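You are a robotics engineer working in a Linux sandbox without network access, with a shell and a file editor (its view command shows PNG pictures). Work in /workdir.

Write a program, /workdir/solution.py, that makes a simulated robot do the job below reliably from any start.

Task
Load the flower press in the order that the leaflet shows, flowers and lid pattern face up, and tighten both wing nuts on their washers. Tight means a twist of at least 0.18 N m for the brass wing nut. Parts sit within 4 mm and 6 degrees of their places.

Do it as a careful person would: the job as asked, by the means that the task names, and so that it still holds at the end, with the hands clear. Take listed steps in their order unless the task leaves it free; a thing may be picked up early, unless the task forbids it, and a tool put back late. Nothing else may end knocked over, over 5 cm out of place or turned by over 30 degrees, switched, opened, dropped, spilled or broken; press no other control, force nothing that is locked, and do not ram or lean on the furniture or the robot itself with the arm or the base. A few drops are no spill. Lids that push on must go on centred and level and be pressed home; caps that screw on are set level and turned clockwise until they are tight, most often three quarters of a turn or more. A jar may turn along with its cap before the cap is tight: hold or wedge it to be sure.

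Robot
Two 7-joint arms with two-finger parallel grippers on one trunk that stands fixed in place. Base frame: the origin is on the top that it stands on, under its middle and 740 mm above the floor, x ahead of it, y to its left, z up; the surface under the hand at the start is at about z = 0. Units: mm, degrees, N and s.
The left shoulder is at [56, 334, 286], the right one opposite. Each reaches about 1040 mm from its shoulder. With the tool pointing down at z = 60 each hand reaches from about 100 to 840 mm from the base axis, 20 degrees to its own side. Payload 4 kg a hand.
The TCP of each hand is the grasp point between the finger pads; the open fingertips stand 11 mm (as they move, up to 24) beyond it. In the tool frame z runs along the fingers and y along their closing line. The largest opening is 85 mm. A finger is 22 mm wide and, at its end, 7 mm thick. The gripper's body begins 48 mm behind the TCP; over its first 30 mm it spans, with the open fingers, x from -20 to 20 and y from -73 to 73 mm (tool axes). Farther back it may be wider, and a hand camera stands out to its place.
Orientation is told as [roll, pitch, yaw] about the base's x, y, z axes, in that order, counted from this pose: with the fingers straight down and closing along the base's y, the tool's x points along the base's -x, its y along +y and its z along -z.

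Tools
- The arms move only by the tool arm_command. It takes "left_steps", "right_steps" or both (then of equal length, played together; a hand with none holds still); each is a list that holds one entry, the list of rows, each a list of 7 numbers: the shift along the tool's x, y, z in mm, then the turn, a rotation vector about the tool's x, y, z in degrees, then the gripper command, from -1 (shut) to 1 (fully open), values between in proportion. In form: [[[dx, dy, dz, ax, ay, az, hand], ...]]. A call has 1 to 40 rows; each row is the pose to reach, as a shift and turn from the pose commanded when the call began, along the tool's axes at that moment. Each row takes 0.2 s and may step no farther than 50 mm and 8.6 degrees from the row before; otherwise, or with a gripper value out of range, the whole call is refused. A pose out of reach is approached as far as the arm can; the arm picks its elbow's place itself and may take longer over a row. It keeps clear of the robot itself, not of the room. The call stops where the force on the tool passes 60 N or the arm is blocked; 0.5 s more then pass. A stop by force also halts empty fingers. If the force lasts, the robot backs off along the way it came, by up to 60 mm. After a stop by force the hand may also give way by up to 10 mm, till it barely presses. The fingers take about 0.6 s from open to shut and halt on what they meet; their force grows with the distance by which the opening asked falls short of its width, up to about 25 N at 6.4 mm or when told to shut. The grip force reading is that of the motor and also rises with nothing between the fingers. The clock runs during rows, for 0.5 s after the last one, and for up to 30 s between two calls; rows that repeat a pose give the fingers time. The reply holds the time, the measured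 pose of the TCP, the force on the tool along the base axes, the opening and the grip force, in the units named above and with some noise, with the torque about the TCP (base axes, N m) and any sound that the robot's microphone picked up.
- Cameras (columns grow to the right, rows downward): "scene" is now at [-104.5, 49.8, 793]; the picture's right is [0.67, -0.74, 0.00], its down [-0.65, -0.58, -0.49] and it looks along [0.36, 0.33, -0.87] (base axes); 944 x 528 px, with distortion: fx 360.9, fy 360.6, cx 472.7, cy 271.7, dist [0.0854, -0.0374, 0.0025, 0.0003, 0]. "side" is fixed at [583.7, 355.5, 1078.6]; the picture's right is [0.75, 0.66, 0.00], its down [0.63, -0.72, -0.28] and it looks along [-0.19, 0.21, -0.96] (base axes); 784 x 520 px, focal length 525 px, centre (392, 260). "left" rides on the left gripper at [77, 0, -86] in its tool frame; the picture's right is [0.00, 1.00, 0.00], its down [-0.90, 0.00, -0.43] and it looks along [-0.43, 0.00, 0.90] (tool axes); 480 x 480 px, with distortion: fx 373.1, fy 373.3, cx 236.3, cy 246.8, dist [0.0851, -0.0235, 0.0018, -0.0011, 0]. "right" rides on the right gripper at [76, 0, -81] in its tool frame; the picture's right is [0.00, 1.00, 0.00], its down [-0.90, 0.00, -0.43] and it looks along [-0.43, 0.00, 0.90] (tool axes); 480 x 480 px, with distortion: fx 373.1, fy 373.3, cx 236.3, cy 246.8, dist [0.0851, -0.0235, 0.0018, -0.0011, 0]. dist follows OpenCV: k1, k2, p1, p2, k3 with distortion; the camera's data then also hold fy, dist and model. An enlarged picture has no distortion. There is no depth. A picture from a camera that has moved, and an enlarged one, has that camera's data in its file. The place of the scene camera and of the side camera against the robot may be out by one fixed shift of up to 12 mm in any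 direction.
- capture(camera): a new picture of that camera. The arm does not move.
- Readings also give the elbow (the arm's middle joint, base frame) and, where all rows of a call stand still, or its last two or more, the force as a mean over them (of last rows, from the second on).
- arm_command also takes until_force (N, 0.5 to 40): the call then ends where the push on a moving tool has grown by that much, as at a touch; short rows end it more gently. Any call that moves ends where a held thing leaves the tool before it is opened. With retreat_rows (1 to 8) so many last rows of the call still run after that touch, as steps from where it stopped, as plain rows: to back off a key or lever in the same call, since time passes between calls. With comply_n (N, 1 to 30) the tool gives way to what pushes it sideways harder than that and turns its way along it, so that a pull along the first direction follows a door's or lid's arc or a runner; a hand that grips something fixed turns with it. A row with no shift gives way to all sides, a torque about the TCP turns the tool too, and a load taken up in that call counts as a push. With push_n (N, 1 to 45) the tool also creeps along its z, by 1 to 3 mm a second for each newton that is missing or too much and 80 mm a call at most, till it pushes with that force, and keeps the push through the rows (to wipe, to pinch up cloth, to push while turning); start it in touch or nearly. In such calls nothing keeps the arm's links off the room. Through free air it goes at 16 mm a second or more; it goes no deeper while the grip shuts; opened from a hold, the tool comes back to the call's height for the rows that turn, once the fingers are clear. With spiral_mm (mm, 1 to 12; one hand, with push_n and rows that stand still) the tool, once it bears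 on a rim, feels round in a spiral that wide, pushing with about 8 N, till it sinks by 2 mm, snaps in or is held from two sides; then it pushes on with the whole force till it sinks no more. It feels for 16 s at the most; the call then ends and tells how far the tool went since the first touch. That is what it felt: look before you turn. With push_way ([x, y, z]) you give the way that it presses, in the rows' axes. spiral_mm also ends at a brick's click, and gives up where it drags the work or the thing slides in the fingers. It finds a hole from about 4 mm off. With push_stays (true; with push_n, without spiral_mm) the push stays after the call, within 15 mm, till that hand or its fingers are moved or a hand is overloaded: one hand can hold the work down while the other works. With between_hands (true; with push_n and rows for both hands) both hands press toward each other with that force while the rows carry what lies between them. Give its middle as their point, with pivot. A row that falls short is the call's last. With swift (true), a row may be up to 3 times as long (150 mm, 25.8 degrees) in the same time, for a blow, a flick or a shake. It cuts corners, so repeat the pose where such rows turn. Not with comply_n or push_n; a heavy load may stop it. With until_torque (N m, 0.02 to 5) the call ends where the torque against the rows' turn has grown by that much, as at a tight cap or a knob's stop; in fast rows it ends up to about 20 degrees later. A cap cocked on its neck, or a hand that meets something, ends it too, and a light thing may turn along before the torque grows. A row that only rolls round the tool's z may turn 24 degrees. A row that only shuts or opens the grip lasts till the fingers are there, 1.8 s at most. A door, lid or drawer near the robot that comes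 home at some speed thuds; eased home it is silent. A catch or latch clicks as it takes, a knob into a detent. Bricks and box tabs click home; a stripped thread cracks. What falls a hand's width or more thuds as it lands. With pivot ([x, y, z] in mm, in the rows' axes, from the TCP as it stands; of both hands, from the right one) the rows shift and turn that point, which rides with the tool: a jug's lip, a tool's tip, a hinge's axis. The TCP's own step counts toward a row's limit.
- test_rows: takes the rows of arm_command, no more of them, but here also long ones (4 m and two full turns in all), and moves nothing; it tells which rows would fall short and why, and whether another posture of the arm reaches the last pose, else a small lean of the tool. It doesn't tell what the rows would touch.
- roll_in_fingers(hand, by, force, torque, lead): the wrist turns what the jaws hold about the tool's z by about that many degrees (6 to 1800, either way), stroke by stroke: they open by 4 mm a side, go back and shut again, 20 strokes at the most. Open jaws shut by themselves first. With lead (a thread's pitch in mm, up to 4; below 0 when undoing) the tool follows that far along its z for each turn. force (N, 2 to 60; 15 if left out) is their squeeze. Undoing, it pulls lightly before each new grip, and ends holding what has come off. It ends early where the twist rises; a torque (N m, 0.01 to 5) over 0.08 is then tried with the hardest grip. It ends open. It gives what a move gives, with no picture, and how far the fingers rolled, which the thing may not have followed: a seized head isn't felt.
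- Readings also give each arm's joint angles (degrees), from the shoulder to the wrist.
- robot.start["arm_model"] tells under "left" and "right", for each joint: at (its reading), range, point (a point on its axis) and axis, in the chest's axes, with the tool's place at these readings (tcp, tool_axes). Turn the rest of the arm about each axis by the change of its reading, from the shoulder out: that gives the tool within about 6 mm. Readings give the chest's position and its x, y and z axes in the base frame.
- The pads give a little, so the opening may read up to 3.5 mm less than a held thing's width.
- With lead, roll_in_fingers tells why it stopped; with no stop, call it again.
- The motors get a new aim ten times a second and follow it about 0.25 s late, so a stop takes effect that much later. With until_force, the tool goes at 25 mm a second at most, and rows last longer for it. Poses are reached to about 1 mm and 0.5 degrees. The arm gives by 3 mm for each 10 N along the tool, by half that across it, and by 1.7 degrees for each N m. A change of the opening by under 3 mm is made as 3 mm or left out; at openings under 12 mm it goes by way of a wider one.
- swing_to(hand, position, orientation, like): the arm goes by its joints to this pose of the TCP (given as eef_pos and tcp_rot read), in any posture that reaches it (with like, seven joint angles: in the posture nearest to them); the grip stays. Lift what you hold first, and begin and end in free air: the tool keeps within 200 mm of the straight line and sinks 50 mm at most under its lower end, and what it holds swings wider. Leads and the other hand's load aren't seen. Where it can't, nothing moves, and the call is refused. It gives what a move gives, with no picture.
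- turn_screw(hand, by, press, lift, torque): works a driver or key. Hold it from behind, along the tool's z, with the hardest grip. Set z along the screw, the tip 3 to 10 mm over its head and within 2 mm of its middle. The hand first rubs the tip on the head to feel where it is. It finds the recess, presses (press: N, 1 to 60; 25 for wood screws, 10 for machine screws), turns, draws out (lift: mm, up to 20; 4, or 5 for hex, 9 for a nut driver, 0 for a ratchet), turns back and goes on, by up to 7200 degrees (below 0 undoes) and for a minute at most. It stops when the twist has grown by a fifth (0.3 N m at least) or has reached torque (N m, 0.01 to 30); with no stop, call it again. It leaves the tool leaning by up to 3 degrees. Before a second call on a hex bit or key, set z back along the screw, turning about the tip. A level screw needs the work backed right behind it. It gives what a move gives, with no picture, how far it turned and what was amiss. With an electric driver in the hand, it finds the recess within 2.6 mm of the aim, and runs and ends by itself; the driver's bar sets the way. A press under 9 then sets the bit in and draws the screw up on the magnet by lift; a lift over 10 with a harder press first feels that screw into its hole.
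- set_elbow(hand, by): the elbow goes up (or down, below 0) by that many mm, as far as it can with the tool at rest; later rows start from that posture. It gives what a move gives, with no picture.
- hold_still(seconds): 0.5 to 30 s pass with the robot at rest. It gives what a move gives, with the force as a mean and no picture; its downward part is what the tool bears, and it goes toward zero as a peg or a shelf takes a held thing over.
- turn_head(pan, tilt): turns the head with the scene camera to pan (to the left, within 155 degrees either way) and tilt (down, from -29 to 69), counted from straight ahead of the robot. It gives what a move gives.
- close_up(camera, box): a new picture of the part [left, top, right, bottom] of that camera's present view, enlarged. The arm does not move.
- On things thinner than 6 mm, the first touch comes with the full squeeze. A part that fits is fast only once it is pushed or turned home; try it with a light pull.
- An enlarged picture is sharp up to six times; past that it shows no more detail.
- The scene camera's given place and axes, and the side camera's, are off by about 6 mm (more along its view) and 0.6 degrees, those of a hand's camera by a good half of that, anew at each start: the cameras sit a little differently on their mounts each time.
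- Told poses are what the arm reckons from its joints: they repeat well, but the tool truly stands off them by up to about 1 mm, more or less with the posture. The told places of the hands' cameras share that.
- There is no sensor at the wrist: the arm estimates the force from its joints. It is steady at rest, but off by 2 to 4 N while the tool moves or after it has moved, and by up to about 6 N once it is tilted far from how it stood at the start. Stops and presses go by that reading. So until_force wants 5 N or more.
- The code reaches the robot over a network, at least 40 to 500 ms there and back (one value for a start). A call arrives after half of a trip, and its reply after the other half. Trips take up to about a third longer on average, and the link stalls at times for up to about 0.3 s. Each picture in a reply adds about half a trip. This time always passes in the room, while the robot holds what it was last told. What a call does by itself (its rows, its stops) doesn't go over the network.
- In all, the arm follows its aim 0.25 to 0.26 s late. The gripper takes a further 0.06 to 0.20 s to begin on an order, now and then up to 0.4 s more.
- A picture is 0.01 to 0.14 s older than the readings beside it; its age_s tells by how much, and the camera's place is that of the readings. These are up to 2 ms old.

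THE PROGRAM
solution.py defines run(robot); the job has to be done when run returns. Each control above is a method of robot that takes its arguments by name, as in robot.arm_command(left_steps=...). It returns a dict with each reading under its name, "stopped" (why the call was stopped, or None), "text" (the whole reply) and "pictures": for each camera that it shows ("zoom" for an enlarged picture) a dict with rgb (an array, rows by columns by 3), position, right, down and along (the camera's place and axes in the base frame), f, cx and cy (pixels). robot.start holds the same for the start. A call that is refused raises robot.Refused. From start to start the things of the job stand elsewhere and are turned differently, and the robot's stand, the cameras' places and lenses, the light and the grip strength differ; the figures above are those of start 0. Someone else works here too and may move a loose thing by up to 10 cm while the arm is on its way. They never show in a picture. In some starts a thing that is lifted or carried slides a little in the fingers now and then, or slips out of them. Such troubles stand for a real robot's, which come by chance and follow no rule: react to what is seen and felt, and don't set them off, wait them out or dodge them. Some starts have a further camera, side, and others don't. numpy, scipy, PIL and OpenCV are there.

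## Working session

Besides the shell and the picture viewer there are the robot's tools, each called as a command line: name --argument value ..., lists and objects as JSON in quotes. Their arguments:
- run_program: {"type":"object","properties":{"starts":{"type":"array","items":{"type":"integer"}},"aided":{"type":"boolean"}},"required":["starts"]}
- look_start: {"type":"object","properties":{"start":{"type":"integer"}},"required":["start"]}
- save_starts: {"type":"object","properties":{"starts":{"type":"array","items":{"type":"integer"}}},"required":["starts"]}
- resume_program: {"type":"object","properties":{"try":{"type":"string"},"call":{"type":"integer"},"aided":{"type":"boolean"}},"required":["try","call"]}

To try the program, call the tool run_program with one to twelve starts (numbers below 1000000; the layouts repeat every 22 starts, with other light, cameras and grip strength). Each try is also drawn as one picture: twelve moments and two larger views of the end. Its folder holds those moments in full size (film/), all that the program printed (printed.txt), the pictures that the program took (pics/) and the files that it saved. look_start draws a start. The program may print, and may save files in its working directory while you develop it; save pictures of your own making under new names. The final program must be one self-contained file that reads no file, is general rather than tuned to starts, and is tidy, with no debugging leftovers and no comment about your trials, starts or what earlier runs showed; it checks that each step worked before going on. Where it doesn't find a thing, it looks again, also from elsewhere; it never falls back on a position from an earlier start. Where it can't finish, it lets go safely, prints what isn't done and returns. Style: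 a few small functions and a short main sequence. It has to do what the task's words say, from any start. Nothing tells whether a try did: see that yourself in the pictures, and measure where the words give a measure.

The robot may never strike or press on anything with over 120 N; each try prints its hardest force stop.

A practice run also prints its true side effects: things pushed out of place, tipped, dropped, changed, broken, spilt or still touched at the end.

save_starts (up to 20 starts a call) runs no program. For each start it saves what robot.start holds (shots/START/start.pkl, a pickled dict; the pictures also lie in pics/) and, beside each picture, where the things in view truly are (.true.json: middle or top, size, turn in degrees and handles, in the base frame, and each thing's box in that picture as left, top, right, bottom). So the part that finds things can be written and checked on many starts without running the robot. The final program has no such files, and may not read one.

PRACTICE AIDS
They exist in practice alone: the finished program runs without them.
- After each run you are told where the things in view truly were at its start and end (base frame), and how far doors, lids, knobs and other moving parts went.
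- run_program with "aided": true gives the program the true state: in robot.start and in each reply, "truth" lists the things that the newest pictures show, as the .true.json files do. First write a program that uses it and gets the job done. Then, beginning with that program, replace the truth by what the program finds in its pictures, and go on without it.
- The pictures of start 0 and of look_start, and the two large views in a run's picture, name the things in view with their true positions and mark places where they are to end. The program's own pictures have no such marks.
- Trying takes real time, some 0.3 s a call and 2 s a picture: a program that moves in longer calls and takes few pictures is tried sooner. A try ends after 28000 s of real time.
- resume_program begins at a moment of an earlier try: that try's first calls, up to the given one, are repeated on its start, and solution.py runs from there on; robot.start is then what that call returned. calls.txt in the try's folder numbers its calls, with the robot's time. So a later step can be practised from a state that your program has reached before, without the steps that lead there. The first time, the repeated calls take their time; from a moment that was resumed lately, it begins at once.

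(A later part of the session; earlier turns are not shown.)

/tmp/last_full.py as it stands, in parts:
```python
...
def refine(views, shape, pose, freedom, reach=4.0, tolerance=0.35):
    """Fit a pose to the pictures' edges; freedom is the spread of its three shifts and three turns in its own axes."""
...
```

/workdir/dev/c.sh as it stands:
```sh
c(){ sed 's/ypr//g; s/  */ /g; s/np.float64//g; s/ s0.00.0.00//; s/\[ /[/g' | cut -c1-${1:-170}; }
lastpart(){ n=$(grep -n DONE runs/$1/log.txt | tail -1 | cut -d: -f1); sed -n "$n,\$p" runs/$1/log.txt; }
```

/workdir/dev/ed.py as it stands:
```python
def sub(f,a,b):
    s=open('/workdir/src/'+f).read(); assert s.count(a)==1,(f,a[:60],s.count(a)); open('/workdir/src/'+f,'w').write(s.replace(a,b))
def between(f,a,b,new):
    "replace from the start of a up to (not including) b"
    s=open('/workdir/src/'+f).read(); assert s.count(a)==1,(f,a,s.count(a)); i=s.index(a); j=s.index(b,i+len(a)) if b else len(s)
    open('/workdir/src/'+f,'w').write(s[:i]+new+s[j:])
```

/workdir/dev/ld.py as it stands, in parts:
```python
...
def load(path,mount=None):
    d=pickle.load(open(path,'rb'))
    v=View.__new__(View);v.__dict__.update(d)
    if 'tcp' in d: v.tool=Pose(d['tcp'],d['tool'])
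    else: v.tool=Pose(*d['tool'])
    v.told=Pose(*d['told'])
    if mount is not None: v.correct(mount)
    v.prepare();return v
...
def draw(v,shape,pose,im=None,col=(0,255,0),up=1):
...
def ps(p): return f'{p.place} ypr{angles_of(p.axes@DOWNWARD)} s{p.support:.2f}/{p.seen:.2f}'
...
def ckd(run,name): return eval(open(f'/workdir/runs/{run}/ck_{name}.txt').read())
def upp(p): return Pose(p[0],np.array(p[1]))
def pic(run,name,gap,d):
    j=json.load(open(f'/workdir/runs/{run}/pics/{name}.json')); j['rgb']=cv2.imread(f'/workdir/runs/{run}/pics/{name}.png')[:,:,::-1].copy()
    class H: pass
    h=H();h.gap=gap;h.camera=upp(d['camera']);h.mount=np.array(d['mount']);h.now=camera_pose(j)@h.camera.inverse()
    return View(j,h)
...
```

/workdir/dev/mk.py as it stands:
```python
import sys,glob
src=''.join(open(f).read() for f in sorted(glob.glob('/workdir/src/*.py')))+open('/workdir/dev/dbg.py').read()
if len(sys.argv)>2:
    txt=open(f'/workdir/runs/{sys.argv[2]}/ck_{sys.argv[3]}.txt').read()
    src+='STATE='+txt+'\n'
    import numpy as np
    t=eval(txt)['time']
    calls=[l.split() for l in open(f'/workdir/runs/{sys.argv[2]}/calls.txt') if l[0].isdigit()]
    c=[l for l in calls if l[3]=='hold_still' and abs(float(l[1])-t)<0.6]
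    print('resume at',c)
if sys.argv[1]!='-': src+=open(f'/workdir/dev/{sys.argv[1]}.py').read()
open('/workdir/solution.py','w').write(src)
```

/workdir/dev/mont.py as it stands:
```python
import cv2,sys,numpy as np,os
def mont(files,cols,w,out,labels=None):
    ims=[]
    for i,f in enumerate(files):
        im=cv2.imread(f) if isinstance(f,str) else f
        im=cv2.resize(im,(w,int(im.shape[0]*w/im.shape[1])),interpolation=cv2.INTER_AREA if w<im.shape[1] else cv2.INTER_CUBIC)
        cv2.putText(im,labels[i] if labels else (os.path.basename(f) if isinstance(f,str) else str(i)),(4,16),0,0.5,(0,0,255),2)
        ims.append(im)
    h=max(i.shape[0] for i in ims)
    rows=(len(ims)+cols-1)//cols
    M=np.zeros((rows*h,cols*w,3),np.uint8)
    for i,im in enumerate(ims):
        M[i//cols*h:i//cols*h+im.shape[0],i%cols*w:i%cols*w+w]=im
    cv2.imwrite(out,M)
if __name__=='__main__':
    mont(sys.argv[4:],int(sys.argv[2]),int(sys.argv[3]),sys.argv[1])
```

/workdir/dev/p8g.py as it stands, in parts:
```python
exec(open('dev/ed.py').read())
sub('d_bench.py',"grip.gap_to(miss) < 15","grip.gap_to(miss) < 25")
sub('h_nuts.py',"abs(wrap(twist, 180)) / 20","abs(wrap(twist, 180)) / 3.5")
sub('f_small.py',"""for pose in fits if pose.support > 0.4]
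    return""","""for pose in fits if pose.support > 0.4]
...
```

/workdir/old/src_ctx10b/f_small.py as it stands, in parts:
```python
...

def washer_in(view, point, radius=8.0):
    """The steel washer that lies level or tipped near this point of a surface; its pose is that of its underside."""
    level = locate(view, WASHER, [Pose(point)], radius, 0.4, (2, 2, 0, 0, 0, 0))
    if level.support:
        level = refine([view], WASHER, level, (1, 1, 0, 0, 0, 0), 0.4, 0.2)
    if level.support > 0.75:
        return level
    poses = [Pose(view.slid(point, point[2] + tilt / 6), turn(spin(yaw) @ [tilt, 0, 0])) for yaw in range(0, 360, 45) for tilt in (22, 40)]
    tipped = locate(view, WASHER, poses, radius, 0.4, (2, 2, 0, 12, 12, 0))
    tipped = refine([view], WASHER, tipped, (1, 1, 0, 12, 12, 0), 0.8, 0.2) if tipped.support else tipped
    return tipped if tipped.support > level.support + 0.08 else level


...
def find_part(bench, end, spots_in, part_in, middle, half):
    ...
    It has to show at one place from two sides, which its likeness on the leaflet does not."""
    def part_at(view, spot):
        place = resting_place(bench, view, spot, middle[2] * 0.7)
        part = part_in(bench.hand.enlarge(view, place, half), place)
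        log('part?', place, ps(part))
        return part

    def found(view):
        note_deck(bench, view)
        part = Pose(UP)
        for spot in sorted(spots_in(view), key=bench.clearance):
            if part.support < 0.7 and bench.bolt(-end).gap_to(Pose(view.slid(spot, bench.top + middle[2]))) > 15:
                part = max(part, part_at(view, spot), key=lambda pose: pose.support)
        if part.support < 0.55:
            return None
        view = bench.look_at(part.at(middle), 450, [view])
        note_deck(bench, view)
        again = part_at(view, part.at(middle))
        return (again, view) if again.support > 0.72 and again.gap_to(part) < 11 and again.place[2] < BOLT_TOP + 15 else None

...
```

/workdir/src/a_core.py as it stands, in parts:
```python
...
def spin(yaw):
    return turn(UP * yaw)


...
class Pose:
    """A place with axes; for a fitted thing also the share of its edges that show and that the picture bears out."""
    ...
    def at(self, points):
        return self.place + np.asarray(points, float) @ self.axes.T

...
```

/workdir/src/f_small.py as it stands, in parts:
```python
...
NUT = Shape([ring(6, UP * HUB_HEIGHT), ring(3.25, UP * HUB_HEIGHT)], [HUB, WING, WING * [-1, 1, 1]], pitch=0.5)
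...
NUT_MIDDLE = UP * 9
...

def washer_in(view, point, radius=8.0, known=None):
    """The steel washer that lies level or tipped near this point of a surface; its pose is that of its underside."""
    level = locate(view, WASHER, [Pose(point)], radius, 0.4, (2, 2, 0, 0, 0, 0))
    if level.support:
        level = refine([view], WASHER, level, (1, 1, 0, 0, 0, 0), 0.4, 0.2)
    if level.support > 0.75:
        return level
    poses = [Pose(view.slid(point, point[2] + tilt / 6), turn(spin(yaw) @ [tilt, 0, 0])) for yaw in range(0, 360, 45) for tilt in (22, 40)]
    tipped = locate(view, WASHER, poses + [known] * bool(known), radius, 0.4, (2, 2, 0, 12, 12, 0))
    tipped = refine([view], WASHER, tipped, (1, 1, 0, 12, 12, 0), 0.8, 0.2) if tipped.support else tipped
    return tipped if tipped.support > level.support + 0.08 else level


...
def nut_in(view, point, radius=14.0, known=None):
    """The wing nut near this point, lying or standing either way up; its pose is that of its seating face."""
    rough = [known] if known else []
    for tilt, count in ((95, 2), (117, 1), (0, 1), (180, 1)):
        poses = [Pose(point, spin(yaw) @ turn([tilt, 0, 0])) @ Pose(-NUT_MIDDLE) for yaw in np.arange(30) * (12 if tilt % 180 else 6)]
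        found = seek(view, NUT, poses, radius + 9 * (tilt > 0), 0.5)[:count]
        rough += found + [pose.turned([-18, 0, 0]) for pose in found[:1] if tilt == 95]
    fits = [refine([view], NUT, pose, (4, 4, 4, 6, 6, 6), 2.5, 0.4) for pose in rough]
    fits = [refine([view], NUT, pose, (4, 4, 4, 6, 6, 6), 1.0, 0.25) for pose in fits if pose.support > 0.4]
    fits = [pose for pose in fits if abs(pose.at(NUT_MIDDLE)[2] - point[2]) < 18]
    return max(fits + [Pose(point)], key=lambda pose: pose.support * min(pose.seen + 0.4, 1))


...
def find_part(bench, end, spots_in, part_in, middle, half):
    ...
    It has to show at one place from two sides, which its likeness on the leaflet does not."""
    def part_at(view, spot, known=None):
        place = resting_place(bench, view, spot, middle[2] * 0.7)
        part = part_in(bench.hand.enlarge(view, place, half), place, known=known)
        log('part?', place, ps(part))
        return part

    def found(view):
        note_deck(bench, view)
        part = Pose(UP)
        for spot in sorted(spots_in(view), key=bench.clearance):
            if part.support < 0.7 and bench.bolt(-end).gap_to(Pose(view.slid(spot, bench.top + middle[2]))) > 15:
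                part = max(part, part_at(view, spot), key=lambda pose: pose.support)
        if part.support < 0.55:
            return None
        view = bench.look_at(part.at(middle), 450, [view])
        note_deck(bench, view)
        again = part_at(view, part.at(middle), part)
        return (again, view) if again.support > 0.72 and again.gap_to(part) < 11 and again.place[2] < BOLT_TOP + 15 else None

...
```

```bash
cd /workdir; . dev/c.sh; cat > dev/t67.py <<'E'
exec(open('dev/ld.py').read())
d=ckd('043_start31','left2'); v=pic('043_start31','810_zoom',45,d); point=np.array([455.75,-642.87,21.3])
p=Pose([456.05,-643.23,8.1],spin(94.7)); ims=[]
a=refine([v], NUT, p, (4, 4, 0, 0, 0, 6), 2.5, 0.4); b=refine([v], NUT, a, (4, 4, 4, 6, 6, 6), 1.0, 0.25); q=refine([v], NUT, p, (4, 4, 4, 6, 6, 6), 2.5, 0.4)
for r in (a,b,q): print(ps(r)); ims.append(draw(v,NUT,r,up=2)[250:750,250:750])
mont(ims,3,400,'view/a.png')
E
python dev/t67.py | c 100
```

```text
[457.2 -643.68 8.1 ] [94.67 0. 0. ] s0.94/1.00
[457.26 -643.57 8.58] [94.7 -0.41 -0.63] s0.91/1.00
[460.29 -647.14 -13.99] [94.04 9.39 -3.73] s0.75/1.00
```

View /workdir/view/a.png

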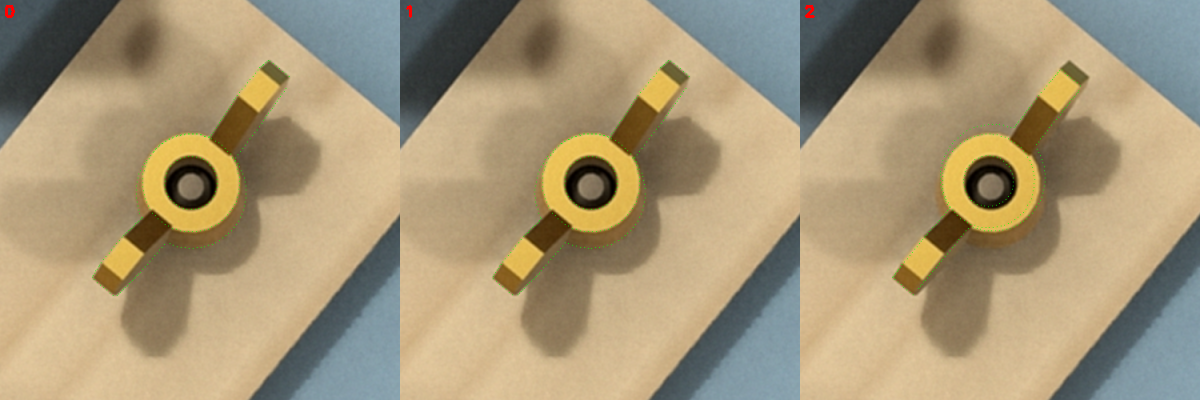

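```bash
cd /workdir; . dev/c.sh; cat > /tmp/e.py <<'E'
exec(open('dev/ed.py').read())
sub('f_small.py','def washer_in(view, point, radius=8.0, known=None):','def washer_in(view, point, radius=8.0):')
sub('f_small.py','poses + [known] * bool(known), radius,','poses, radius,')
sub('f_small.py','def part_at(view, spot, known=None):','def part_at(view, spot):')
sub('f_small.py',', place, known=known)',', place)')
sub('f_small.py','again = part_at(view, part.at(middle), part)','again = part_at(view, part.at(middle))')
sub('f_small.py','(4, 4, 4, 6, 6, 6), 1.0, 0.25) for pose in fits if pose.support > 0.4]','(4, 4, 4, 6, 6, 6), 1.0, 0.25) for pose in fits + rough if pose.support > 0.4]')
E
python /tmp/e.py; cat > dev/t67.py <<'E'
exec(open('dev/ld.py').read())
d=ckd('043_start31','left2'); v=pic('043_start31','810_zoom',45,d); point=np.array([455.75,-642.87,21.3]); t=time.time()
print(ps(nut_in(v,point)),time.time()-t)
for f in sorted(glob.glob('runs/04*/*nutbad*'))[:10]:
    v=load(f); g=upp(v.guess); print(f[5:22],ps(nut_in(v,g.at(NUT_MIDDLE),12,g)))
E
python dev/t67.py | c 100
```

```text
[457.25 -643.55 8.78] [94.7 -0.42 -0.65] s0.91/1.00 2.024850845336914
040_start1/v003_n [443.92 678.31 6.8 ] [-71.76 0.37 95.77] s0.80/1.00
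043_start24/v001_ [406.83 576.06 59.23] [-123.9 0.1 95.08] s0.95/1.00
043_start25/v012_ [314.7 627.29 -3.57] [168.36 -6.3 103.25] s0.56/0.95
043_start27/v005_ [408.96 517.03 59.62] [-98.42 -0.26 95.45] s0.86/1.00
```

```bash
cd /workdir; python dev/mk.py - && python -c "import ast;ast.parse(open('solution.py').read())"; cp -r src old/src_ctx10c
```

```text
(no output)
```

run_program --starts '[34,35,36,39,40,41,42,43,51,53,60,125]'

```text
start 34: the program ran to its end; ended at 1239 s after 874 calls; force stops 0; side effects: none; picture: runs/044_start34/film.png
truly, at the start (base frame, mm): flower press base middle [412.0, 608.0, 33.0], turned -82.0 degrees; corrugated card layer middle [637.0, 659.0, 14.0], turned 180.0 degrees; blue daisy blotter middle [216.0, 500.0, 14.0], turned 180.0 degrees; corrugated card layer middle [217.0, 583.0, 14.0], turned 180.0 degrees; cream fern blotter middle [637.0, 576.0, 14.0], turned 180.0 degrees; corrugated card layer middle [636.0, 493.0, 14.0], turned 180.0 degrees; pink viola blotter middle [217.0, 666.0, 14.0], turned 180.0 degrees; corrugated card layer middle [216.0, 417.0, 14.0], turned 180.0 degrees; wooden press lid middle [636.0, 410.0, 17.0], turned 180.0 degrees; steel washer middle [453.0, 395.0, 16.0], turned -178.0 degrees; steel washer middle [403.0, 393.0, 16.0], turned -178.0 degrees; brass wing nut middle [357.0, 458.0, 6.0], turned 0.0 degrees; brass wing nut middle [442.0, 466.0, 6.0], turned -162.0 degrees; flower press leaflet middle [356.0, 212.0, 133.0], turned 177.0 degrees; hardware block middle [428.0, 394.0, 8.0], turned -178.0 degrees; white tray middle [580.0, -35.0, 12.0], turned 0.0 degrees
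truly, at the end (base frame, mm): flower press base middle [402.0, 610.0, 33.0], turned -98.0 degrees; corrugated card layer middle [402.0, 610.0, 25.0], turned 82.0 degrees; blue daisy blotter middle [402.0, 610.0, 22.0], turned -98.0 degrees; corrugated card layer middle [402.0, 610.0, 33.0], turned -98.0 degrees; cream fern blotter middle [402.0, 610.0, 29.0], turned -98.0 degrees; corrugated card layer middle [401.0, 611.0, 18.0], turned -98.0 degrees; pink viola blotter middle [403.0, 610.0, 37.0], turned -98.0 degrees; corrugated card layer middle [403.0, 610.0, 41.0], turned -98.0 degrees; wooden press lid middle [403.0, 610.0, 48.0], turned -98.0 degrees; steel washer middle [412.0, 682.0, 54.0], turned 152.0 degrees; steel washer middle [393.0, 538.0, 54.0], turned 167.0 degrees; brass wing nut middle [412.0, 682.0, 64.0], turned -176.0 degrees; brass wing nut middle [392.0, 538.0, 64.0], turned -158.0 degrees; flower press leaflet middle [356.0, 212.0, 133.0], turned 177.0 degrees; ribbed drying rack middle [217.0, 541.0, 6.0], turned 180.0 degrees; hardware block middle [428.0, 394.0, 8.0], turned -178.0 degrees
truly, parts that move: pink mailer left inner wall turns from 90 (shut) to 0 (open) degrees: 0 at the start, 0 to 0 on the way, 0 at the end
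A wing nut is tight at 0.40 N m.
A wing nut is tight at 0.42 N m.
The press is loaded and both wing nuts are tight.

start 35: the program ran to its end; ended at 1364 s after 828 calls; force stops 0; side effects: none; picture: runs/044_start35/film.png
truly, at the start (base frame, mm): flower press base middle [403.0, 606.0, 33.0], turned 44.0 degrees; corrugated card layer middle [632.0, 664.0, 14.0], turned -174.0 degrees; blue daisy blotter middle [173.0, 513.0, 14.0], turned -177.0 degrees; corrugated card layer middle [168.0, 595.0, 14.0], turned -177.0 degrees; cream fern blotter middle [641.0, 581.0, 14.0], turned -174.0 degrees; corrugated card layer middle [649.0, 499.0, 14.0], turned -174.0 degrees; pink viola blotter middle [163.0, 678.0, 14.0], turned -177.0 degrees; corrugated card layer middle [178.0, 430.0, 14.0], turned -177.0 degrees; wooden press lid middle [658.0, 416.0, 17.0], turned -174.0 degrees; steel washer middle [466.0, 397.0, 16.0], turned -176.0 degrees; steel washer middle [416.0, 393.0, 16.0], turned -176.0 degrees; brass wing nut middle [476.0, 491.0, 6.0], turned -55.0 degrees; brass wing nut middle [518.0, 559.0, 6.0], turned 90.0 degrees; flower press leaflet middle [401.0, 232.0, 133.0], turned -178.0 degrees; pink mailer left inner wall middle [-33.0, 570.0, 2.0], turned to 0.0 degrees (shut 90.0, open 0.0); ribbed drying rack middle [171.0, 554.0, 6.0], turned -177.0 degrees
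truly, at the end (base frame, mm): flower press base middle [399.0, 611.0, 33.0], turned 39.0 degrees; corrugated card layer middle [398.0, 610.0, 25.0], turned -141.0 degrees; blue daisy blotter middle [399.0, 611.0, 22.0], turned -141.0 degrees; corrugated card layer middle [398.0, 610.0, 33.0], turned -141.0 degrees; cream fern blotter middle [398.0, 611.0, 29.0], turned -141.0 degrees; corrugated card layer middle [399.0, 610.0, 18.0], turned -140.0 degrees; pink viola blotter middle [398.0, 609.0, 37.0], turned 39.0 degrees; corrugated card layer middle [398.0, 610.0, 41.0], turned -141.0 degrees; wooden press lid middle [398.0, 610.0, 48.0], turned -141.0 degrees; steel washer middle [455.0, 657.0, 54.0], turned 179.0 degrees; steel washer middle [342.0, 564.0, 54.0], turned 179.0 degrees; brass wing nut middle [455.0, 657.0, 64.0], turned -166.0 degrees; brass wing nut middle [342.0, 564.0, 64.0], turned -149.0 degrees; flower press leaflet middle [401.0, 232.0, 133.0], turned -178.0 degrees; ribbed drying rack middle [171.0, 554.0, 6.0], turned -177.0 degrees; hardware block middle [441.0, 395.0, 8.0], turned -176.0 degrees
truly, parts that move: pink mailer left inner wall turns from 90 (shut) to 0 (open) degrees: 0 at the start, 0 to 0 on the way, 0 at the end; pink mailer left wall top turns from 90 (shut) to 0 (open) degrees: 0 at the start, 0 to 0 on the way, 0 at the end
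A wing nut is tight at 0.37 N m.
A wing nut is tight at 0.41 N m.
The press is loaded and both wing nuts are tight.

start 36: the program ran to its end; ended at 1167 s after 768 calls; force stops 0; side effects: none; picture: runs/044_start36/film.png
truly, at the start (base frame, mm): flower press base middle [423.0, 484.0, 33.0], turned -179.0 degrees; corrugated card layer middle [617.0, 653.0, 14.0], turned -180.0 degrees; blue daisy blotter middle [224.0, 488.0, 14.0], turned 176.0 degrees; corrugated card layer middle [230.0, 571.0, 14.0], turned 176.0 degrees; cream fern blotter middle [618.0, 570.0, 14.0], turned -180.0 degrees; corrugated card layer middle [618.0, 487.0, 14.0], turned -180.0 degrees; pink viola blotter middle [236.0, 654.0, 14.0], turned 176.0 degrees; corrugated card layer middle [218.0, 406.0, 14.0], turned 176.0 degrees; wooden press lid middle [618.0, 404.0, 17.0], turned -180.0 degrees; steel washer middle [445.0, 402.0, 16.0], turned -180.0 degrees; steel washer middle [395.0, 402.0, 16.0], turned -180.0 degrees; brass wing nut middle [488.0, 594.0, 6.0], turned 0.0 degrees; brass wing nut middle [401.0, 597.0, 6.0], turned 95.0 degrees; flower press leaflet middle [361.0, 211.0, 133.0], turned -168.0 degrees; hardware block middle [420.0, 402.0, 8.0], turned -180.0 degrees; ribbed drying rack middle [227.0, 530.0, 6.0], turned 176.0 degrees
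truly, at the end (base frame, mm): flower press base middle [422.0, 481.0, 33.0], turned -177.0 degrees; corrugated card layer middle [422.0, 480.0, 18.0], turned -177.0 degrees; blue daisy blotter middle [422.0, 481.0, 22.0], turned -177.0 degrees; corrugated card layer middle [422.0, 480.0, 33.0], turned -177.0 degrees; cream fern blotter middle [422.0, 481.0, 29.0], turned -177.0 degrees; corrugated card layer middle [421.0, 480.0, 25.0], turned -177.0 degrees; pink viola blotter middle [421.0, 480.0, 37.0], turned 3.0 degrees; corrugated card layer middle [422.0, 480.0, 41.0], turned -177.0 degrees; wooden press lid middle [421.0, 480.0, 48.0], turned -177.0 degrees; steel washer middle [495.0, 484.0, 54.0], turned 179.0 degrees; steel washer middle [349.0, 476.0, 54.0], turned -179.0 degrees; brass wing nut middle [349.0, 477.0, 64.0], turned -127.0 degrees; brass wing nut middle [495.0, 484.0, 64.0], turned -164.0 degrees; hardware block middle [420.0, 402.0, 8.0], turned -180.0 degrees; flower press leaflet middle [361.0, 211.0, 133.0], turned -168.0 degrees; ribbed drying rack middle [618.0, 528.0, 6.0], turned -180.0 degrees
truly, parts that move: pink mailer left inner wall turns from 90 (shut) to 0 (open) degrees: 0 at the start, 0 to 0 on the way, 0 at the end
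Trying again: the card layer is not where it was.
A wing nut is tight at 0.42 N m.
A wing nut is tight at 0.39 N m.
The press is loaded and both wing nuts are tight.

start 39: the program ran to its end; ended at 1164 s after 751 calls; force stops 0; side effects: none; picture: runs/044_start39/film.png
truly, at the start (base frame, mm): flower press base middle [445.0, 499.0, 33.0], turned -158.0 degrees; corrugated card layer middle [649.0, 656.0, 14.0], turned -177.0 degrees; blue daisy blotter middle [195.0, 502.0, 14.0], turned -178.0 degrees; corrugated card layer middle [191.0, 585.0, 14.0], turned -178.0 degrees; cream fern blotter middle [654.0, 573.0, 14.0], turned -177.0 degrees; corrugated card layer middle [659.0, 491.0, 14.0], turned -177.0 degrees; pink viola blotter middle [188.0, 667.0, 14.0], turned -178.0 degrees; corrugated card layer middle [198.0, 419.0, 14.0], turned -178.0 degrees; wooden press lid middle [664.0, 408.0, 17.0], turned -177.0 degrees; steel washer middle [445.0, 402.0, 16.0], turned -180.0 degrees; steel washer middle [395.0, 402.0, 16.0], turned -180.0 degrees; brass wing nut middle [450.0, 594.0, 6.0], turned 101.0 degrees; brass wing nut middle [507.0, 628.0, 6.0], turned -73.0 degrees; flower press leaflet middle [458.0, 245.0, 133.0], turned -177.0 degrees; ribbed drying rack middle [656.0, 532.0, 6.0], turned -177.0 degrees; hardware block middle [420.0, 402.0, 8.0], turned -180.0 degrees
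truly, at the end (base frame, mm): flower press base middle [445.0, 499.0, 33.0], turned -169.0 degrees; corrugated card layer middle [445.0, 498.0, 25.0], turned -169.0 degrees; blue daisy blotter middle [445.0, 499.0, 22.0], turned -169.0 degrees; corrugated card layer middle [445.0, 498.0, 33.0], turned -169.0 degrees; cream fern blotter middle [445.0, 498.0, 29.0], turned -169.0 degrees; corrugated card layer middle [445.0, 498.0, 18.0], turned -169.0 degrees; pink viola blotter middle [444.0, 498.0, 37.0], turned 11.0 degrees; corrugated card layer middle [445.0, 499.0, 41.0], turned -169.0 degrees; wooden press lid middle [445.0, 498.0, 48.0], turned -169.0 degrees; steel washer middle [517.0, 512.0, 54.0], turned 173.0 degrees; steel washer middle [373.0, 484.0, 54.0], turned 168.0 degrees; brass wing nut middle [374.0, 484.0, 64.0], turned -160.0 degrees; brass wing nut middle [517.0, 513.0, 64.0], turned -130.0 degrees; hardware block middle [420.0, 402.0, 8.0], turned -180.0 degrees; flower press leaflet middle [458.0, 245.0, 133.0], turned -177.0 degrees; ribbed drying rack middle [656.0, 532.0, 6.0], turned -177.0 degrees
truly, parts that move: pink mailer left inner wall turns from 90 (shut) to 0 (open) degrees: 0 at the start, 0 to 0 on the way, 0 at the end; pink mailer left wall top turns from 90 (shut) to 0 (open) degrees: 0 at the start, 0 to 0 on the way, 0 at the end
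A wing nut is tight at 0.37 N m.
A wing nut is tight at 0.38 N m.
The press is loaded and both wing nuts are tight.

start 40: the program ran to its end; ended at 1192 s after 841 calls; force stops 0; side effects: none; picture: runs/044_start40/film.png
truly, at the start (base frame, mm): flower press base middle [420.0, 508.0, 33.0], turned -180.0 degrees; corrugated card layer middle [632.0, 673.0, 14.0], turned -175.0 degrees; blue daisy blotter middle [215.0, 493.0, 14.0], turned 179.0 degrees; corrugated card layer middle [216.0, 576.0, 14.0], turned 179.0 degrees; cream fern blotter middle [639.0, 590.0, 14.0], turned -175.0 degrees; corrugated card layer middle [646.0, 507.0, 14.0], turned -175.0 degrees; pink viola blotter middle [217.0, 659.0, 14.0], turned 179.0 degrees; corrugated card layer middle [213.0, 410.0, 14.0], turned 179.0 degrees; wooden press lid middle [653.0, 424.0, 17.0], turned -175.0 degrees; steel washer middle [454.0, 379.0, 16.0], turned 178.0 degrees; steel washer middle [404.0, 381.0, 16.0], turned 178.0 degrees; brass wing nut middle [473.0, 447.0, 6.0], turned 149.0 degrees; brass wing nut middle [471.0, 595.0, 6.0], turned -68.0 degrees; flower press leaflet middle [457.0, 209.0, 133.0], turned 173.0 degrees; ribbed drying rack middle [643.0, 548.0, 6.0], turned -175.0 degrees; ribbed drying rack middle [215.0, 535.0, 6.0], turned 179.0 degrees
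truly, at the end (base frame, mm): flower press base middle [420.0, 508.0, 33.0], turned 179.0 degrees; corrugated card layer middle [419.0, 509.0, 25.0], turned 179.0 degrees; blue daisy blotter middle [418.0, 508.0, 22.0], turned 179.0 degrees; corrugated card layer middle [419.0, 509.0, 33.0], turned -1.0 degrees; cream fern blotter middle [418.0, 509.0, 29.0], turned 179.0 degrees; corrugated card layer middle [420.0, 508.0, 18.0], turned 179.0 degrees; pink viola blotter middle [419.0, 508.0, 37.0], turned -1.0 degrees; corrugated card layer middle [420.0, 509.0, 41.0], turned 179.0 degrees; wooden press lid middle [419.0, 509.0, 48.0], turned 179.0 degrees; steel washer middle [493.0, 508.0, 54.0], turned 179.0 degrees; steel washer middle [346.0, 509.0, 54.0], turned 177.0 degrees; brass wing nut middle [347.0, 509.0, 64.0], turned -133.0 degrees; brass wing nut middle [493.0, 508.0, 64.0], turned -136.0 degrees; hardware block middle [429.0, 380.0, 8.0], turned 178.0 degrees; flower press leaflet middle [457.0, 209.0, 133.0], turned 173.0 degrees; ribbed drying rack middle [215.0, 535.0, 6.0], turned 179.0 degrees
truly, parts that move: pink mailer left inner wall turns from 90 (shut) to 0 (open) degrees: 0 at the start, 0 to 0 on the way, 0 at the end; pink mailer left wall top turns from 90 (shut) to 0 (open) degrees: 0 at the start, 0 to 0 on the way, 0 at the end
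A wing nut is tight at 0.37 N m.
A wing nut is tight at 0.38 N m.
The press is loaded and both wing nuts are tight.

start 41: the program ran to its end; ended at 1054 s after 785 calls; force stops 0; side effects: none; picture: runs/044_start41/film.png
truly, at the start (base frame, mm): flower press base middle [422.0, 491.0, 33.0], turned 167.0 degrees; corrugated card layer middle [642.0, 655.0, 14.0], turned 177.0 degrees; blue daisy blotter middle [199.0, 494.0, 14.0], turned -172.0 degrees; corrugated card layer middle [187.0, 576.0, 14.0], turned -172.0 degrees; cream fern blotter middle [637.0, 572.0, 14.0], turned 177.0 degrees; corrugated card layer middle [633.0, 489.0, 14.0], turned 177.0 degrees; pink viola blotter middle [176.0, 659.0, 14.0], turned -172.0 degrees; corrugated card layer middle [210.0, 412.0, 14.0], turned -172.0 degrees; wooden press lid middle [628.0, 406.0, 17.0], turned 177.0 degrees; steel washer middle [445.0, 402.0, 16.0], turned -180.0 degrees; steel washer middle [395.0, 402.0, 16.0], turned -180.0 degrees; brass wing nut middle [371.0, 636.0, 6.0], turned 81.0 degrees; brass wing nut middle [416.0, 571.0, 6.0], turned 5.0 degrees; flower press leaflet middle [400.0, 217.0, 133.0], turned 173.0 degrees; pressing block middle [290.0, -200.0, 18.0], turned 20.0 degrees; white tray middle [580.0, -35.0, 12.0], turned 0.0 degrees
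truly, at the end (base frame, mm): flower press base middle [422.0, 493.0, 33.0], turned 168.0 degrees; corrugated card layer middle [423.0, 493.0, 18.0], turned -11.0 degrees; blue daisy blotter middle [422.0, 493.0, 22.0], turned 169.0 degrees; corrugated card layer middle [423.0, 493.0, 25.0], turned 169.0 degrees; cream fern blotter middle [421.0, 493.0, 29.0], turned 169.0 degrees; corrugated card layer middle [421.0, 493.0, 41.0], turned 169.0 degrees; pink viola blotter middle [423.0, 493.0, 37.0], turned 168.0 degrees; corrugated card layer middle [422.0, 493.0, 33.0], turned 169.0 degrees; wooden press lid middle [422.0, 494.0, 48.0], turned 169.0 degrees; steel washer middle [493.0, 479.0, 54.0], turned -179.0 degrees; steel washer middle [350.0, 507.0, 54.0], turned -179.0 degrees; brass wing nut middle [350.0, 507.0, 64.0], turned -150.0 degrees; brass wing nut middle [493.0, 478.0, 64.0], turned -158.0 degrees; hardware block middle [420.0, 402.0, 8.0], turned -180.0 degrees; flower press leaflet middle [400.0, 217.0, 133.0], turned 173.0 degrees; ribbed drying rack middle [635.0, 531.0, 6.0], turned 177.0 degrees
truly, parts that move: pink mailer left inner wall turns from 90 (shut) to 0 (open) degrees: 0 at the start, 0 to 0 on the way, 0 at the end; pink mailer left wall top turns from 90 (shut) to 0 (open) degrees: 0 at the start, 0 to 0 on the way, 0 at the end
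A wing nut is tight at 0.45 N m.
A wing nut is tight at 0.42 N m.
The press is loaded and both wing nuts are tight.

start 42: the program ran to its end; ended at 1168 s after 844 calls; force stops 0; side effects: none; picture: runs/044_start42/film.png
truly, at the start (base frame, mm): flower press base middle [431.0, 541.0, 33.0], turned -60.0 degrees; corrugated card layer middle [654.0, 613.0, 14.0], turned 175.0 degrees; blue daisy blotter middle [203.0, 479.0, 14.0], turned -177.0 degrees; corrugated card layer middle [199.0, 562.0, 14.0], turned -177.0 degrees; cream fern blotter middle [648.0, 530.0, 14.0], turned 175.0 degrees; corrugated card layer middle [641.0, 447.0, 14.0], turned 175.0 degrees; pink viola blotter middle [195.0, 645.0, 14.0], turned -177.0 degrees; corrugated card layer middle [206.0, 396.0, 14.0], turned -177.0 degrees; wooden press lid middle [634.0, 365.0, 17.0], turned 175.0 degrees; steel washer middle [441.0, 381.0, 16.0], turned -179.0 degrees; steel washer middle [391.0, 380.0, 16.0], turned -179.0 degrees; brass wing nut middle [402.0, 673.0, 6.0], turned -141.0 degrees; brass wing nut middle [531.0, 617.0, 6.0], turned -96.0 degrees; hardware block middle [416.0, 380.0, 8.0], turned -179.0 degrees; ribbed drying rack middle [201.0, 521.0, 6.0], turned -177.0 degrees; flower press leaflet middle [541.0, 215.0, 133.0], turned -180.0 degrees
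truly, at the end (base frame, mm): flower press base middle [429.0, 543.0, 33.0], turned -62.0 degrees; corrugated card layer middle [429.0, 544.0, 41.0], turned 118.0 degrees; blue daisy blotter middle [429.0, 542.0, 22.0], turned 119.0 degrees; corrugated card layer middle [429.0, 544.0, 33.0], turned -61.0 degrees; cream fern blotter middle [428.0, 543.0, 29.0], turned 119.0 degrees; corrugated card layer middle [430.0, 543.0, 18.0], turned -61.0 degrees; pink viola blotter middle [429.0, 543.0, 37.0], turned -61.0 degrees; corrugated card layer middle [428.0, 542.0, 25.0], turned 118.0 degrees; wooden press lid middle [429.0, 544.0, 48.0], turned -61.0 degrees; steel washer middle [463.0, 479.0, 54.0], turned -180.0 degrees; steel washer middle [394.0, 607.0, 54.0], turned -165.0 degrees; brass wing nut middle [464.0, 479.0, 64.0], turned -162.0 degrees; brass wing nut middle [394.0, 607.0, 64.0], turned -162.0 degrees; hardware block middle [416.0, 380.0, 8.0], turned -179.0 degrees; ribbed drying rack middle [201.0, 521.0, 6.0], turned -177.0 degrees; ribbed drying rack middle [644.0, 488.0, 6.0], turned 175.0 degrees
truly, parts that move: pink mailer left inner wall turns from 90 (shut) to 0 (open) degrees: 0 at the start, 0 to 0 on the way, 0 at the end; pink mailer left wall top turns from 90 (shut) to 0 (open) degrees: 0 at the start, 0 to 0 on the way, 0 at the end
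Trying again: the part has slipped out of the fingers.
A wing nut is tight at 0.40 N m.
A wing nut is tight at 0.43 N m.
The press is loaded and both wing nuts are tight.

start 43: the program ran to its end; ended at 1178 s after 810 calls; force stops 0; side effects: none; picture: runs/044_start43/film.png
truly, at the start (base frame, mm): flower press base middle [417.0, 620.0, 33.0], turned 15.0 degrees; corrugated card layer middle [635.0, 677.0, 14.0], turned 179.0 degrees; blue daisy blotter middle [196.0, 493.0, 14.0], turned -178.0 degrees; corrugated card layer middle [192.0, 576.0, 14.0], turned -178.0 degrees; cream fern blotter middle [634.0, 594.0, 14.0], turned 179.0 degrees; corrugated card layer middle [634.0, 511.0, 14.0], turned 179.0 degrees; pink viola blotter middle [189.0, 659.0, 14.0], turned -178.0 degrees; corrugated card layer middle [199.0, 410.0, 14.0], turned -178.0 degrees; wooden press lid middle [633.0, 428.0, 17.0], turned 179.0 degrees; steel washer middle [439.0, 389.0, 16.0], turned 174.0 degrees; steel washer middle [390.0, 394.0, 16.0], turned 174.0 degrees; brass wing nut middle [492.0, 515.0, 6.0], turned -116.0 degrees; brass wing nut middle [341.0, 541.0, 6.0], turned -160.0 degrees; flower press leaflet middle [456.0, 219.0, 133.0], turned 173.0 degrees; white tray middle [580.0, -35.0, 12.0], turned 0.0 degrees; ribbed drying rack middle [634.0, 552.0, 6.0], turned 179.0 degrees
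truly, at the end (base frame, mm): flower press base middle [418.0, 619.0, 33.0], turned 10.0 degrees; corrugated card layer middle [418.0, 619.0, 18.0], turned 9.0 degrees; blue daisy blotter middle [418.0, 618.0, 22.0], turned -170.0 degrees; corrugated card layer middle [417.0, 619.0, 25.0], turned -169.0 degrees; cream fern blotter middle [418.0, 619.0, 29.0], turned -170.0 degrees; corrugated card layer middle [417.0, 618.0, 33.0], turned -170.0 degrees; pink viola blotter middle [419.0, 618.0, 37.0], turned 10.0 degrees; corrugated card layer middle [418.0, 619.0, 41.0], turned -170.0 degrees; wooden press lid middle [418.0, 618.0, 48.0], turned -170.0 degrees; steel washer middle [346.0, 605.0, 54.0], turned 169.0 degrees; steel washer middle [490.0, 631.0, 54.0], turned 171.0 degrees; brass wing nut middle [490.0, 632.0, 64.0], turned -157.0 degrees; brass wing nut middle [346.0, 606.0, 64.0], turned -161.0 degrees; flower press leaflet middle [456.0, 219.0, 133.0], turned 173.0 degrees; hardware block middle [414.0, 392.0, 8.0], turned 174.0 degrees; ribbed drying rack middle [634.0, 552.0, 6.0], turned 179.0 degrees
truly, parts that move: pink mailer left inner wall turns from 90 (shut) to 0 (open) degrees: 0 at the start, 0 to 0 on the way, 0 at the end
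Trying again: the part has slipped out of the fingers.
Trying again: the part has slipped out of the fingers.
A wing nut is tight at 0.36 N m.
A wing nut is tight at 0.45 N m.
The press is loaded and both wing nuts are tight.

start 51: the program ran to its end; ended at 1035 s after 815 calls; force stops 0; side effects: none; picture: runs/044_start51/film.png
truly, at the start (base frame, mm): flower press base middle [422.0, 592.0, 33.0], turned 125.0 degrees; corrugated card layer middle [643.0, 671.0, 14.0], turned 179.0 degrees; blue daisy blotter middle [164.0, 508.0, 14.0], turned 173.0 degrees; corrugated card layer middle [173.0, 591.0, 14.0], turned 173.0 degrees; cream fern blotter middle [642.0, 588.0, 14.0], turned 179.0 degrees; corrugated card layer middle [642.0, 505.0, 14.0], turned 179.0 degrees; pink viola blotter middle [183.0, 673.0, 14.0], turned 173.0 degrees; corrugated card layer middle [154.0, 426.0, 14.0], turned 173.0 degrees; wooden press lid middle [641.0, 422.0, 17.0], turned 179.0 degrees; steel washer middle [445.0, 402.0, 16.0], turned -180.0 degrees; steel washer middle [395.0, 402.0, 16.0], turned -180.0 degrees; brass wing nut middle [402.0, 453.0, 6.0], turned 165.0 degrees; brass wing nut middle [427.0, 713.0, 6.0], turned -13.0 degrees; flower press leaflet middle [404.0, 219.0, 133.0], turned 168.0 degrees; pink mailer left front ear middle [-117.0, 654.0, 2.0], turned to -0.0 degrees (shut 90.0, open 0.0); white tray middle [580.0, -35.0, 12.0], turned 0.0 degrees
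truly, at the end (base frame, mm): flower press base middle [421.0, 593.0, 33.0], turned 122.0 degrees; corrugated card layer middle [421.0, 592.0, 25.0], turned -58.0 degrees; blue daisy blotter middle [421.0, 592.0, 22.0], turned 122.0 degrees; corrugated card layer middle [420.0, 593.0, 33.0], turned -58.0 degrees; cream fern blotter middle [420.0, 593.0, 29.0], turned 122.0 degrees; corrugated card layer middle [420.0, 593.0, 18.0], turned 122.0 degrees; pink viola blotter middle [420.0, 593.0, 37.0], turned -58.0 degrees; corrugated card layer middle [420.0, 593.0, 41.0], turned -58.0 degrees; wooden press lid middle [421.0, 593.0, 48.0], turned -57.0 degrees; steel washer middle [460.0, 532.0, 54.0], turned 177.0 degrees; steel washer middle [381.0, 655.0, 54.0], turned 179.0 degrees; brass wing nut middle [382.0, 655.0, 64.0], turned -161.0 degrees; brass wing nut middle [460.0, 531.0, 64.0], turned -145.0 degrees; hardware block middle [420.0, 402.0, 8.0], turned -180.0 degrees; flower press leaflet middle [404.0, 219.0, 133.0], turned 168.0 degrees; ribbed drying rack middle [169.0, 549.0, 6.0], turned 173.0 degrees
truly, parts that move: pink mailer left front ear turns from 90 (shut) to 0 (open) degrees: -0 at the start, -0 to -0 on the way, -0 at the end; pink mailer left inner wall turns from 90 (shut) to 0 (open) degrees: 0 at the start, 0 to 0 on the way, 0 at the end; pink mailer left wall top turns from 90 (shut) to 0 (open) degrees: 0 at the start, 0 to 0 on the way, 0 at the end
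A wing nut is tight at 0.38 N m.
A wing nut is tight at 0.46 N m.
The press is loaded and both wing nuts are tight.

start 53: the program ran to its end; ended at 1175 s after 852 calls; force stops 0; side effects: none; picture: runs/044_start53/film.png
truly, at the start (base frame, mm): flower press base middle [585.0, -569.0, 33.0], turned 52.0 degrees; corrugated card layer middle [709.0, -804.0, 14.0], turned 92.0 degrees; blue daisy blotter middle [536.0, -344.0, 14.0], turned 89.0 degrees; corrugated card layer middle [619.0, -345.0, 14.0], turned 89.0 degrees; cream fern blotter middle [626.0, -807.0, 14.0], turned 92.0 degrees; corrugated card layer middle [543.0, -810.0, 14.0], turned 92.0 degrees; pink viola blotter middle [702.0, -346.0, 14.0], turned 89.0 degrees; corrugated card layer middle [453.0, -342.0, 14.0], turned 89.0 degrees; wooden press lid middle [460.0, -813.0, 17.0], turned 92.0 degrees; steel washer middle [452.0, -597.0, 16.0], turned 95.0 degrees; steel washer middle [447.0, -547.0, 16.0], turned 95.0 degrees; brass wing nut middle [456.0, -644.0, 17.0], turned 95.0 degrees; brass wing nut middle [762.0, -382.0, 6.0], turned 18.0 degrees; pink mailer left lid wing middle [452.0, -26.0, 2.0], turned to 0.0 degrees (shut 90.0, open 0.0); mailer leaflet middle [218.0, 75.0, 133.0], turned 90.0 degrees; ribbed drying rack middle [578.0, -344.0, 6.0], turned 89.0 degrees
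truly, at the end (base frame, mm): flower press base middle [579.0, -565.0, 33.0], turned 47.0 degrees; corrugated card layer middle [579.0, -565.0, 41.0], turned -132.0 degrees; blue daisy blotter middle [579.0, -565.0, 22.0], turned -133.0 degrees; corrugated card layer middle [578.0, -565.0, 18.0], turned -133.0 degrees; cream fern blotter middle [579.0, -564.0, 29.0], turned 47.0 degrees; corrugated card layer middle [579.0, -565.0, 33.0], turned 47.0 degrees; pink viola blotter middle [579.0, -565.0, 37.0], turned -133.0 degrees; corrugated card layer middle [579.0, -564.0, 25.0], turned -133.0 degrees; wooden press lid middle [580.0, -565.0, 48.0], turned -133.0 degrees; steel washer middle [530.0, -618.0, 54.0], turned 90.0 degrees; steel washer middle [628.0, -511.0, 54.0], turned 89.0 degrees; brass wing nut middle [529.0, -618.0, 64.0], turned -75.0 degrees; brass wing nut middle [629.0, -511.0, 64.0], turned 105.0 degrees; pink mailer left lid wing middle [452.0, -26.0, 2.0], turned to 0.0 degrees (shut 90.0, open 0.0); mailer leaflet middle [218.0, 75.0, 133.0], turned 90.0 degrees; hardware block middle [450.0, -572.0, 8.0], turned 95.0 degrees
truly, parts that move: pink mailer left lid wing turns from 90 (shut) to 0 (open) degrees: 0 at the start, 0 to 0 on the way, 0 at the end; pink mailer tuck flap turns from 90 (shut) to 0 (open) degrees: -0 at the start, -0 to -0 on the way, -0 at the end; pink mailer left inner wall turns from 90 (shut) to 0 (open) degrees: 0 at the start, 0 to 0 on the way, 0 at the end
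A wing nut is tight at 0.38 N m.
Trying again: the fingers closed on nothing.
A wing nut is tight at 0.41 N m.
The press is loaded and both wing nuts are tight.

start 60: the program ran to its end; ended at 1103 s after 820 calls; force stops 0; side effects: none; picture: runs/044_start60/film.png
truly, at the start (base frame, mm): flower press base middle [569.0, -561.0, 33.0], turned 79.0 degrees; corrugated card layer middle [711.0, -767.0, 14.0], turned 91.0 degrees; blue daisy blotter middle [538.0, -336.0, 14.0], turned 81.0 degrees; corrugated card layer middle [620.0, -350.0, 14.0], turned 81.0 degrees; cream fern blotter middle [628.0, -769.0, 14.0], turned 91.0 degrees; corrugated card layer middle [545.0, -772.0, 14.0], turned 91.0 degrees; pink viola blotter middle [702.0, -363.0, 14.0], turned 81.0 degrees; corrugated card layer middle [456.0, -323.0, 14.0], turned 81.0 degrees; wooden press lid middle [462.0, -774.0, 17.0], turned 91.0 degrees; steel washer middle [441.0, -573.0, 16.0], turned 88.0 degrees; steel washer middle [443.0, -523.0, 16.0], turned 88.0 degrees; brass wing nut middle [670.0, -513.0, 6.0], turned 55.0 degrees; brass wing nut middle [498.0, -651.0, 6.0], turned 90.0 degrees; flower press leaflet middle [276.0, -592.0, 133.0], turned 84.0 degrees; pink mailer left lid wing middle [452.0, -26.0, 2.0], turned to 0.0 degrees (shut 90.0, open 0.0); mailer leaflet middle [218.0, 76.0, 133.0], turned 90.0 degrees
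truly, at the end (base frame, mm): flower press base middle [576.0, -562.0, 33.0], turned 74.0 degrees; corrugated card layer middle [576.0, -562.0, 41.0], turned 74.0 degrees; blue daisy blotter middle [576.0, -562.0, 22.0], turned 74.0 degrees; corrugated card layer middle [576.0, -562.0, 18.0], turned 74.0 degrees; cream fern blotter middle [576.0, -563.0, 29.0], turned -106.0 degrees; corrugated card layer middle [576.0, -562.0, 25.0], turned 74.0 degrees; pink viola blotter middle [575.0, -563.0, 37.0], turned 74.0 degrees; corrugated card layer middle [576.0, -563.0, 33.0], turned 74.0 degrees; wooden press lid middle [576.0, -562.0, 48.0], turned -106.0 degrees; steel washer middle [595.0, -492.0, 54.0], turned 84.0 degrees; steel washer middle [556.0, -632.0, 54.0], turned 83.0 degrees; brass wing nut middle [596.0, -492.0, 64.0], turned 115.0 degrees; brass wing nut middle [555.0, -632.0, 64.0], turned 94.0 degrees; pink mailer left lid wing middle [452.0, -26.0, 2.0], turned to 0.0 degrees (shut 90.0, open 0.0); mailer leaflet middle [218.0, 76.0, 133.0], turned 90.0 degrees; hardware block middle [442.0, -548.0, 8.0], turned 88.0 degrees
truly, parts that move: pink mailer left lid wing turns from 90 (shut) to 0 (open) degrees: 0 at the start, 0 to 0 on the way, 0 at the end; pink mailer tuck flap turns from 90 (shut) to 0 (open) degrees: -0 at the start, -0 to -0 on the way, -0 at the end
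A wing nut is tight at 0.38 N m.
A wing nut is tight at 0.40 N m.
The press is loaded and both wing nuts are tight.

start 125: the program ran to its end; ended at 1351 s after 854 calls; force stops 0; side effects: none; picture: runs/044_start125/film.png
truly, at the start (base frame, mm): flower press base middle [610.0, -615.0, 33.0], turned -3.0 degrees; corrugated card layer middle [708.0, -764.0, 14.0], turned 97.0 degrees; blue daisy blotter middle [538.0, -328.0, 14.0], turned 91.0 degrees; corrugated card layer middle [621.0, -327.0, 14.0], turned 91.0 degrees; cream fern blotter middle [626.0, -774.0, 14.0], turned 97.0 degrees; corrugated card layer middle [543.0, -783.0, 14.0], turned 97.0 degrees; pink viola blotter middle [704.0, -326.0, 14.0], turned 91.0 degrees; corrugated card layer middle [455.0, -329.0, 14.0], turned 91.0 degrees; wooden press lid middle [461.0, -793.0, 17.0], turned 97.0 degrees; steel washer middle [426.0, -588.0, 16.0], turned 69.0 degrees; steel washer middle [443.0, -541.0, 16.0], turned 69.0 degrees; brass wing nut middle [677.0, -532.0, 6.0], turned -134.0 degrees; brass wing nut middle [574.0, -520.0, 6.0], turned -143.0 degrees; mailer leaflet middle [219.0, 73.0, 133.0], turned 90.0 degrees; ribbed drying rack middle [579.0, -327.0, 6.0], turned 91.0 degrees; pink mailer left lid wing middle [452.0, -26.0, 2.0], turned to 0.0 degrees (shut 90.0, open 0.0)
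truly, at the end (base frame, mm): flower press base middle [554.0, -629.0, 33.0], turned 10.0 degrees; corrugated card layer middle [554.0, -629.0, 18.0], turned -170.0 degrees; blue daisy blotter middle [553.0, -629.0, 22.0], turned 10.0 degrees; corrugated card layer middle [554.0, -630.0, 25.0], turned 10.0 degrees; cream fern blotter middle [555.0, -630.0, 29.0], turned -170.0 degrees; corrugated card layer middle [554.0, -629.0, 41.0], turned 9.0 degrees; pink viola blotter middle [554.0, -629.0, 37.0], turned 10.0 degrees; corrugated card layer middle [555.0, -630.0, 33.0], turned 10.0 degrees; wooden press lid middle [554.0, -629.0, 48.0], turned -170.0 degrees; steel washer middle [482.0, -641.0, 54.0], turned 82.0 degrees; steel washer middle [626.0, -617.0, 54.0], turned 77.0 degrees; brass wing nut middle [626.0, -617.0, 64.0], turned 115.0 degrees; brass wing nut middle [482.0, -642.0, 64.0], turned 104.0 degrees; hardware block middle [435.0, -564.0, 8.0], turned 69.0 degrees; mailer leaflet middle [219.0, 73.0, 133.0], turned 90.0 degrees; pink mailer left lid wing middle [452.0, -26.0, 2.0], turned to 0.0 degrees (shut 90.0, open 0.0)
truly, parts that move: pink mailer left lid wing turns from 90 (shut) to 0 (open) degrees: 0 at the start, 0 to 0 on the way, 0 at the end; pink mailer tuck flap turns from 90 (shut) to 0 (open) degrees: -0 at the start, -0 to -0 on the way, -0 at the end; pink mailer left inner wall turns from 90 (shut) to 0 (open) degrees: 0 at the start, 0 to 0 on the way, 0 at the end
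Trying again: the part has slipped out of the fingers.
Trying again: the press is not where it was.
A wing nut is tight at 0.40 N m.
A wing nut is tight at 0.39 N m.
The press is loaded and both wing nuts are tight.
```

```bash
cd /workdir; cp -r src old/src_run044; ls runs/044_start125/film | tr '\n' ' '; python - <<'E'
import cv2
im=cv2.imread('/workdir/runs/044_start125/film.png'); print(im.shape)
E
```

```text
00_0s.png 01_42s.png 02_89s.png 03_131s.png 04_217s.png 05_300s.png 06_473s.png 07_655s.png 08_806s.png 09_942s.png 10_1165s.png 11_1351s.png (1000, 1280, 3)
```

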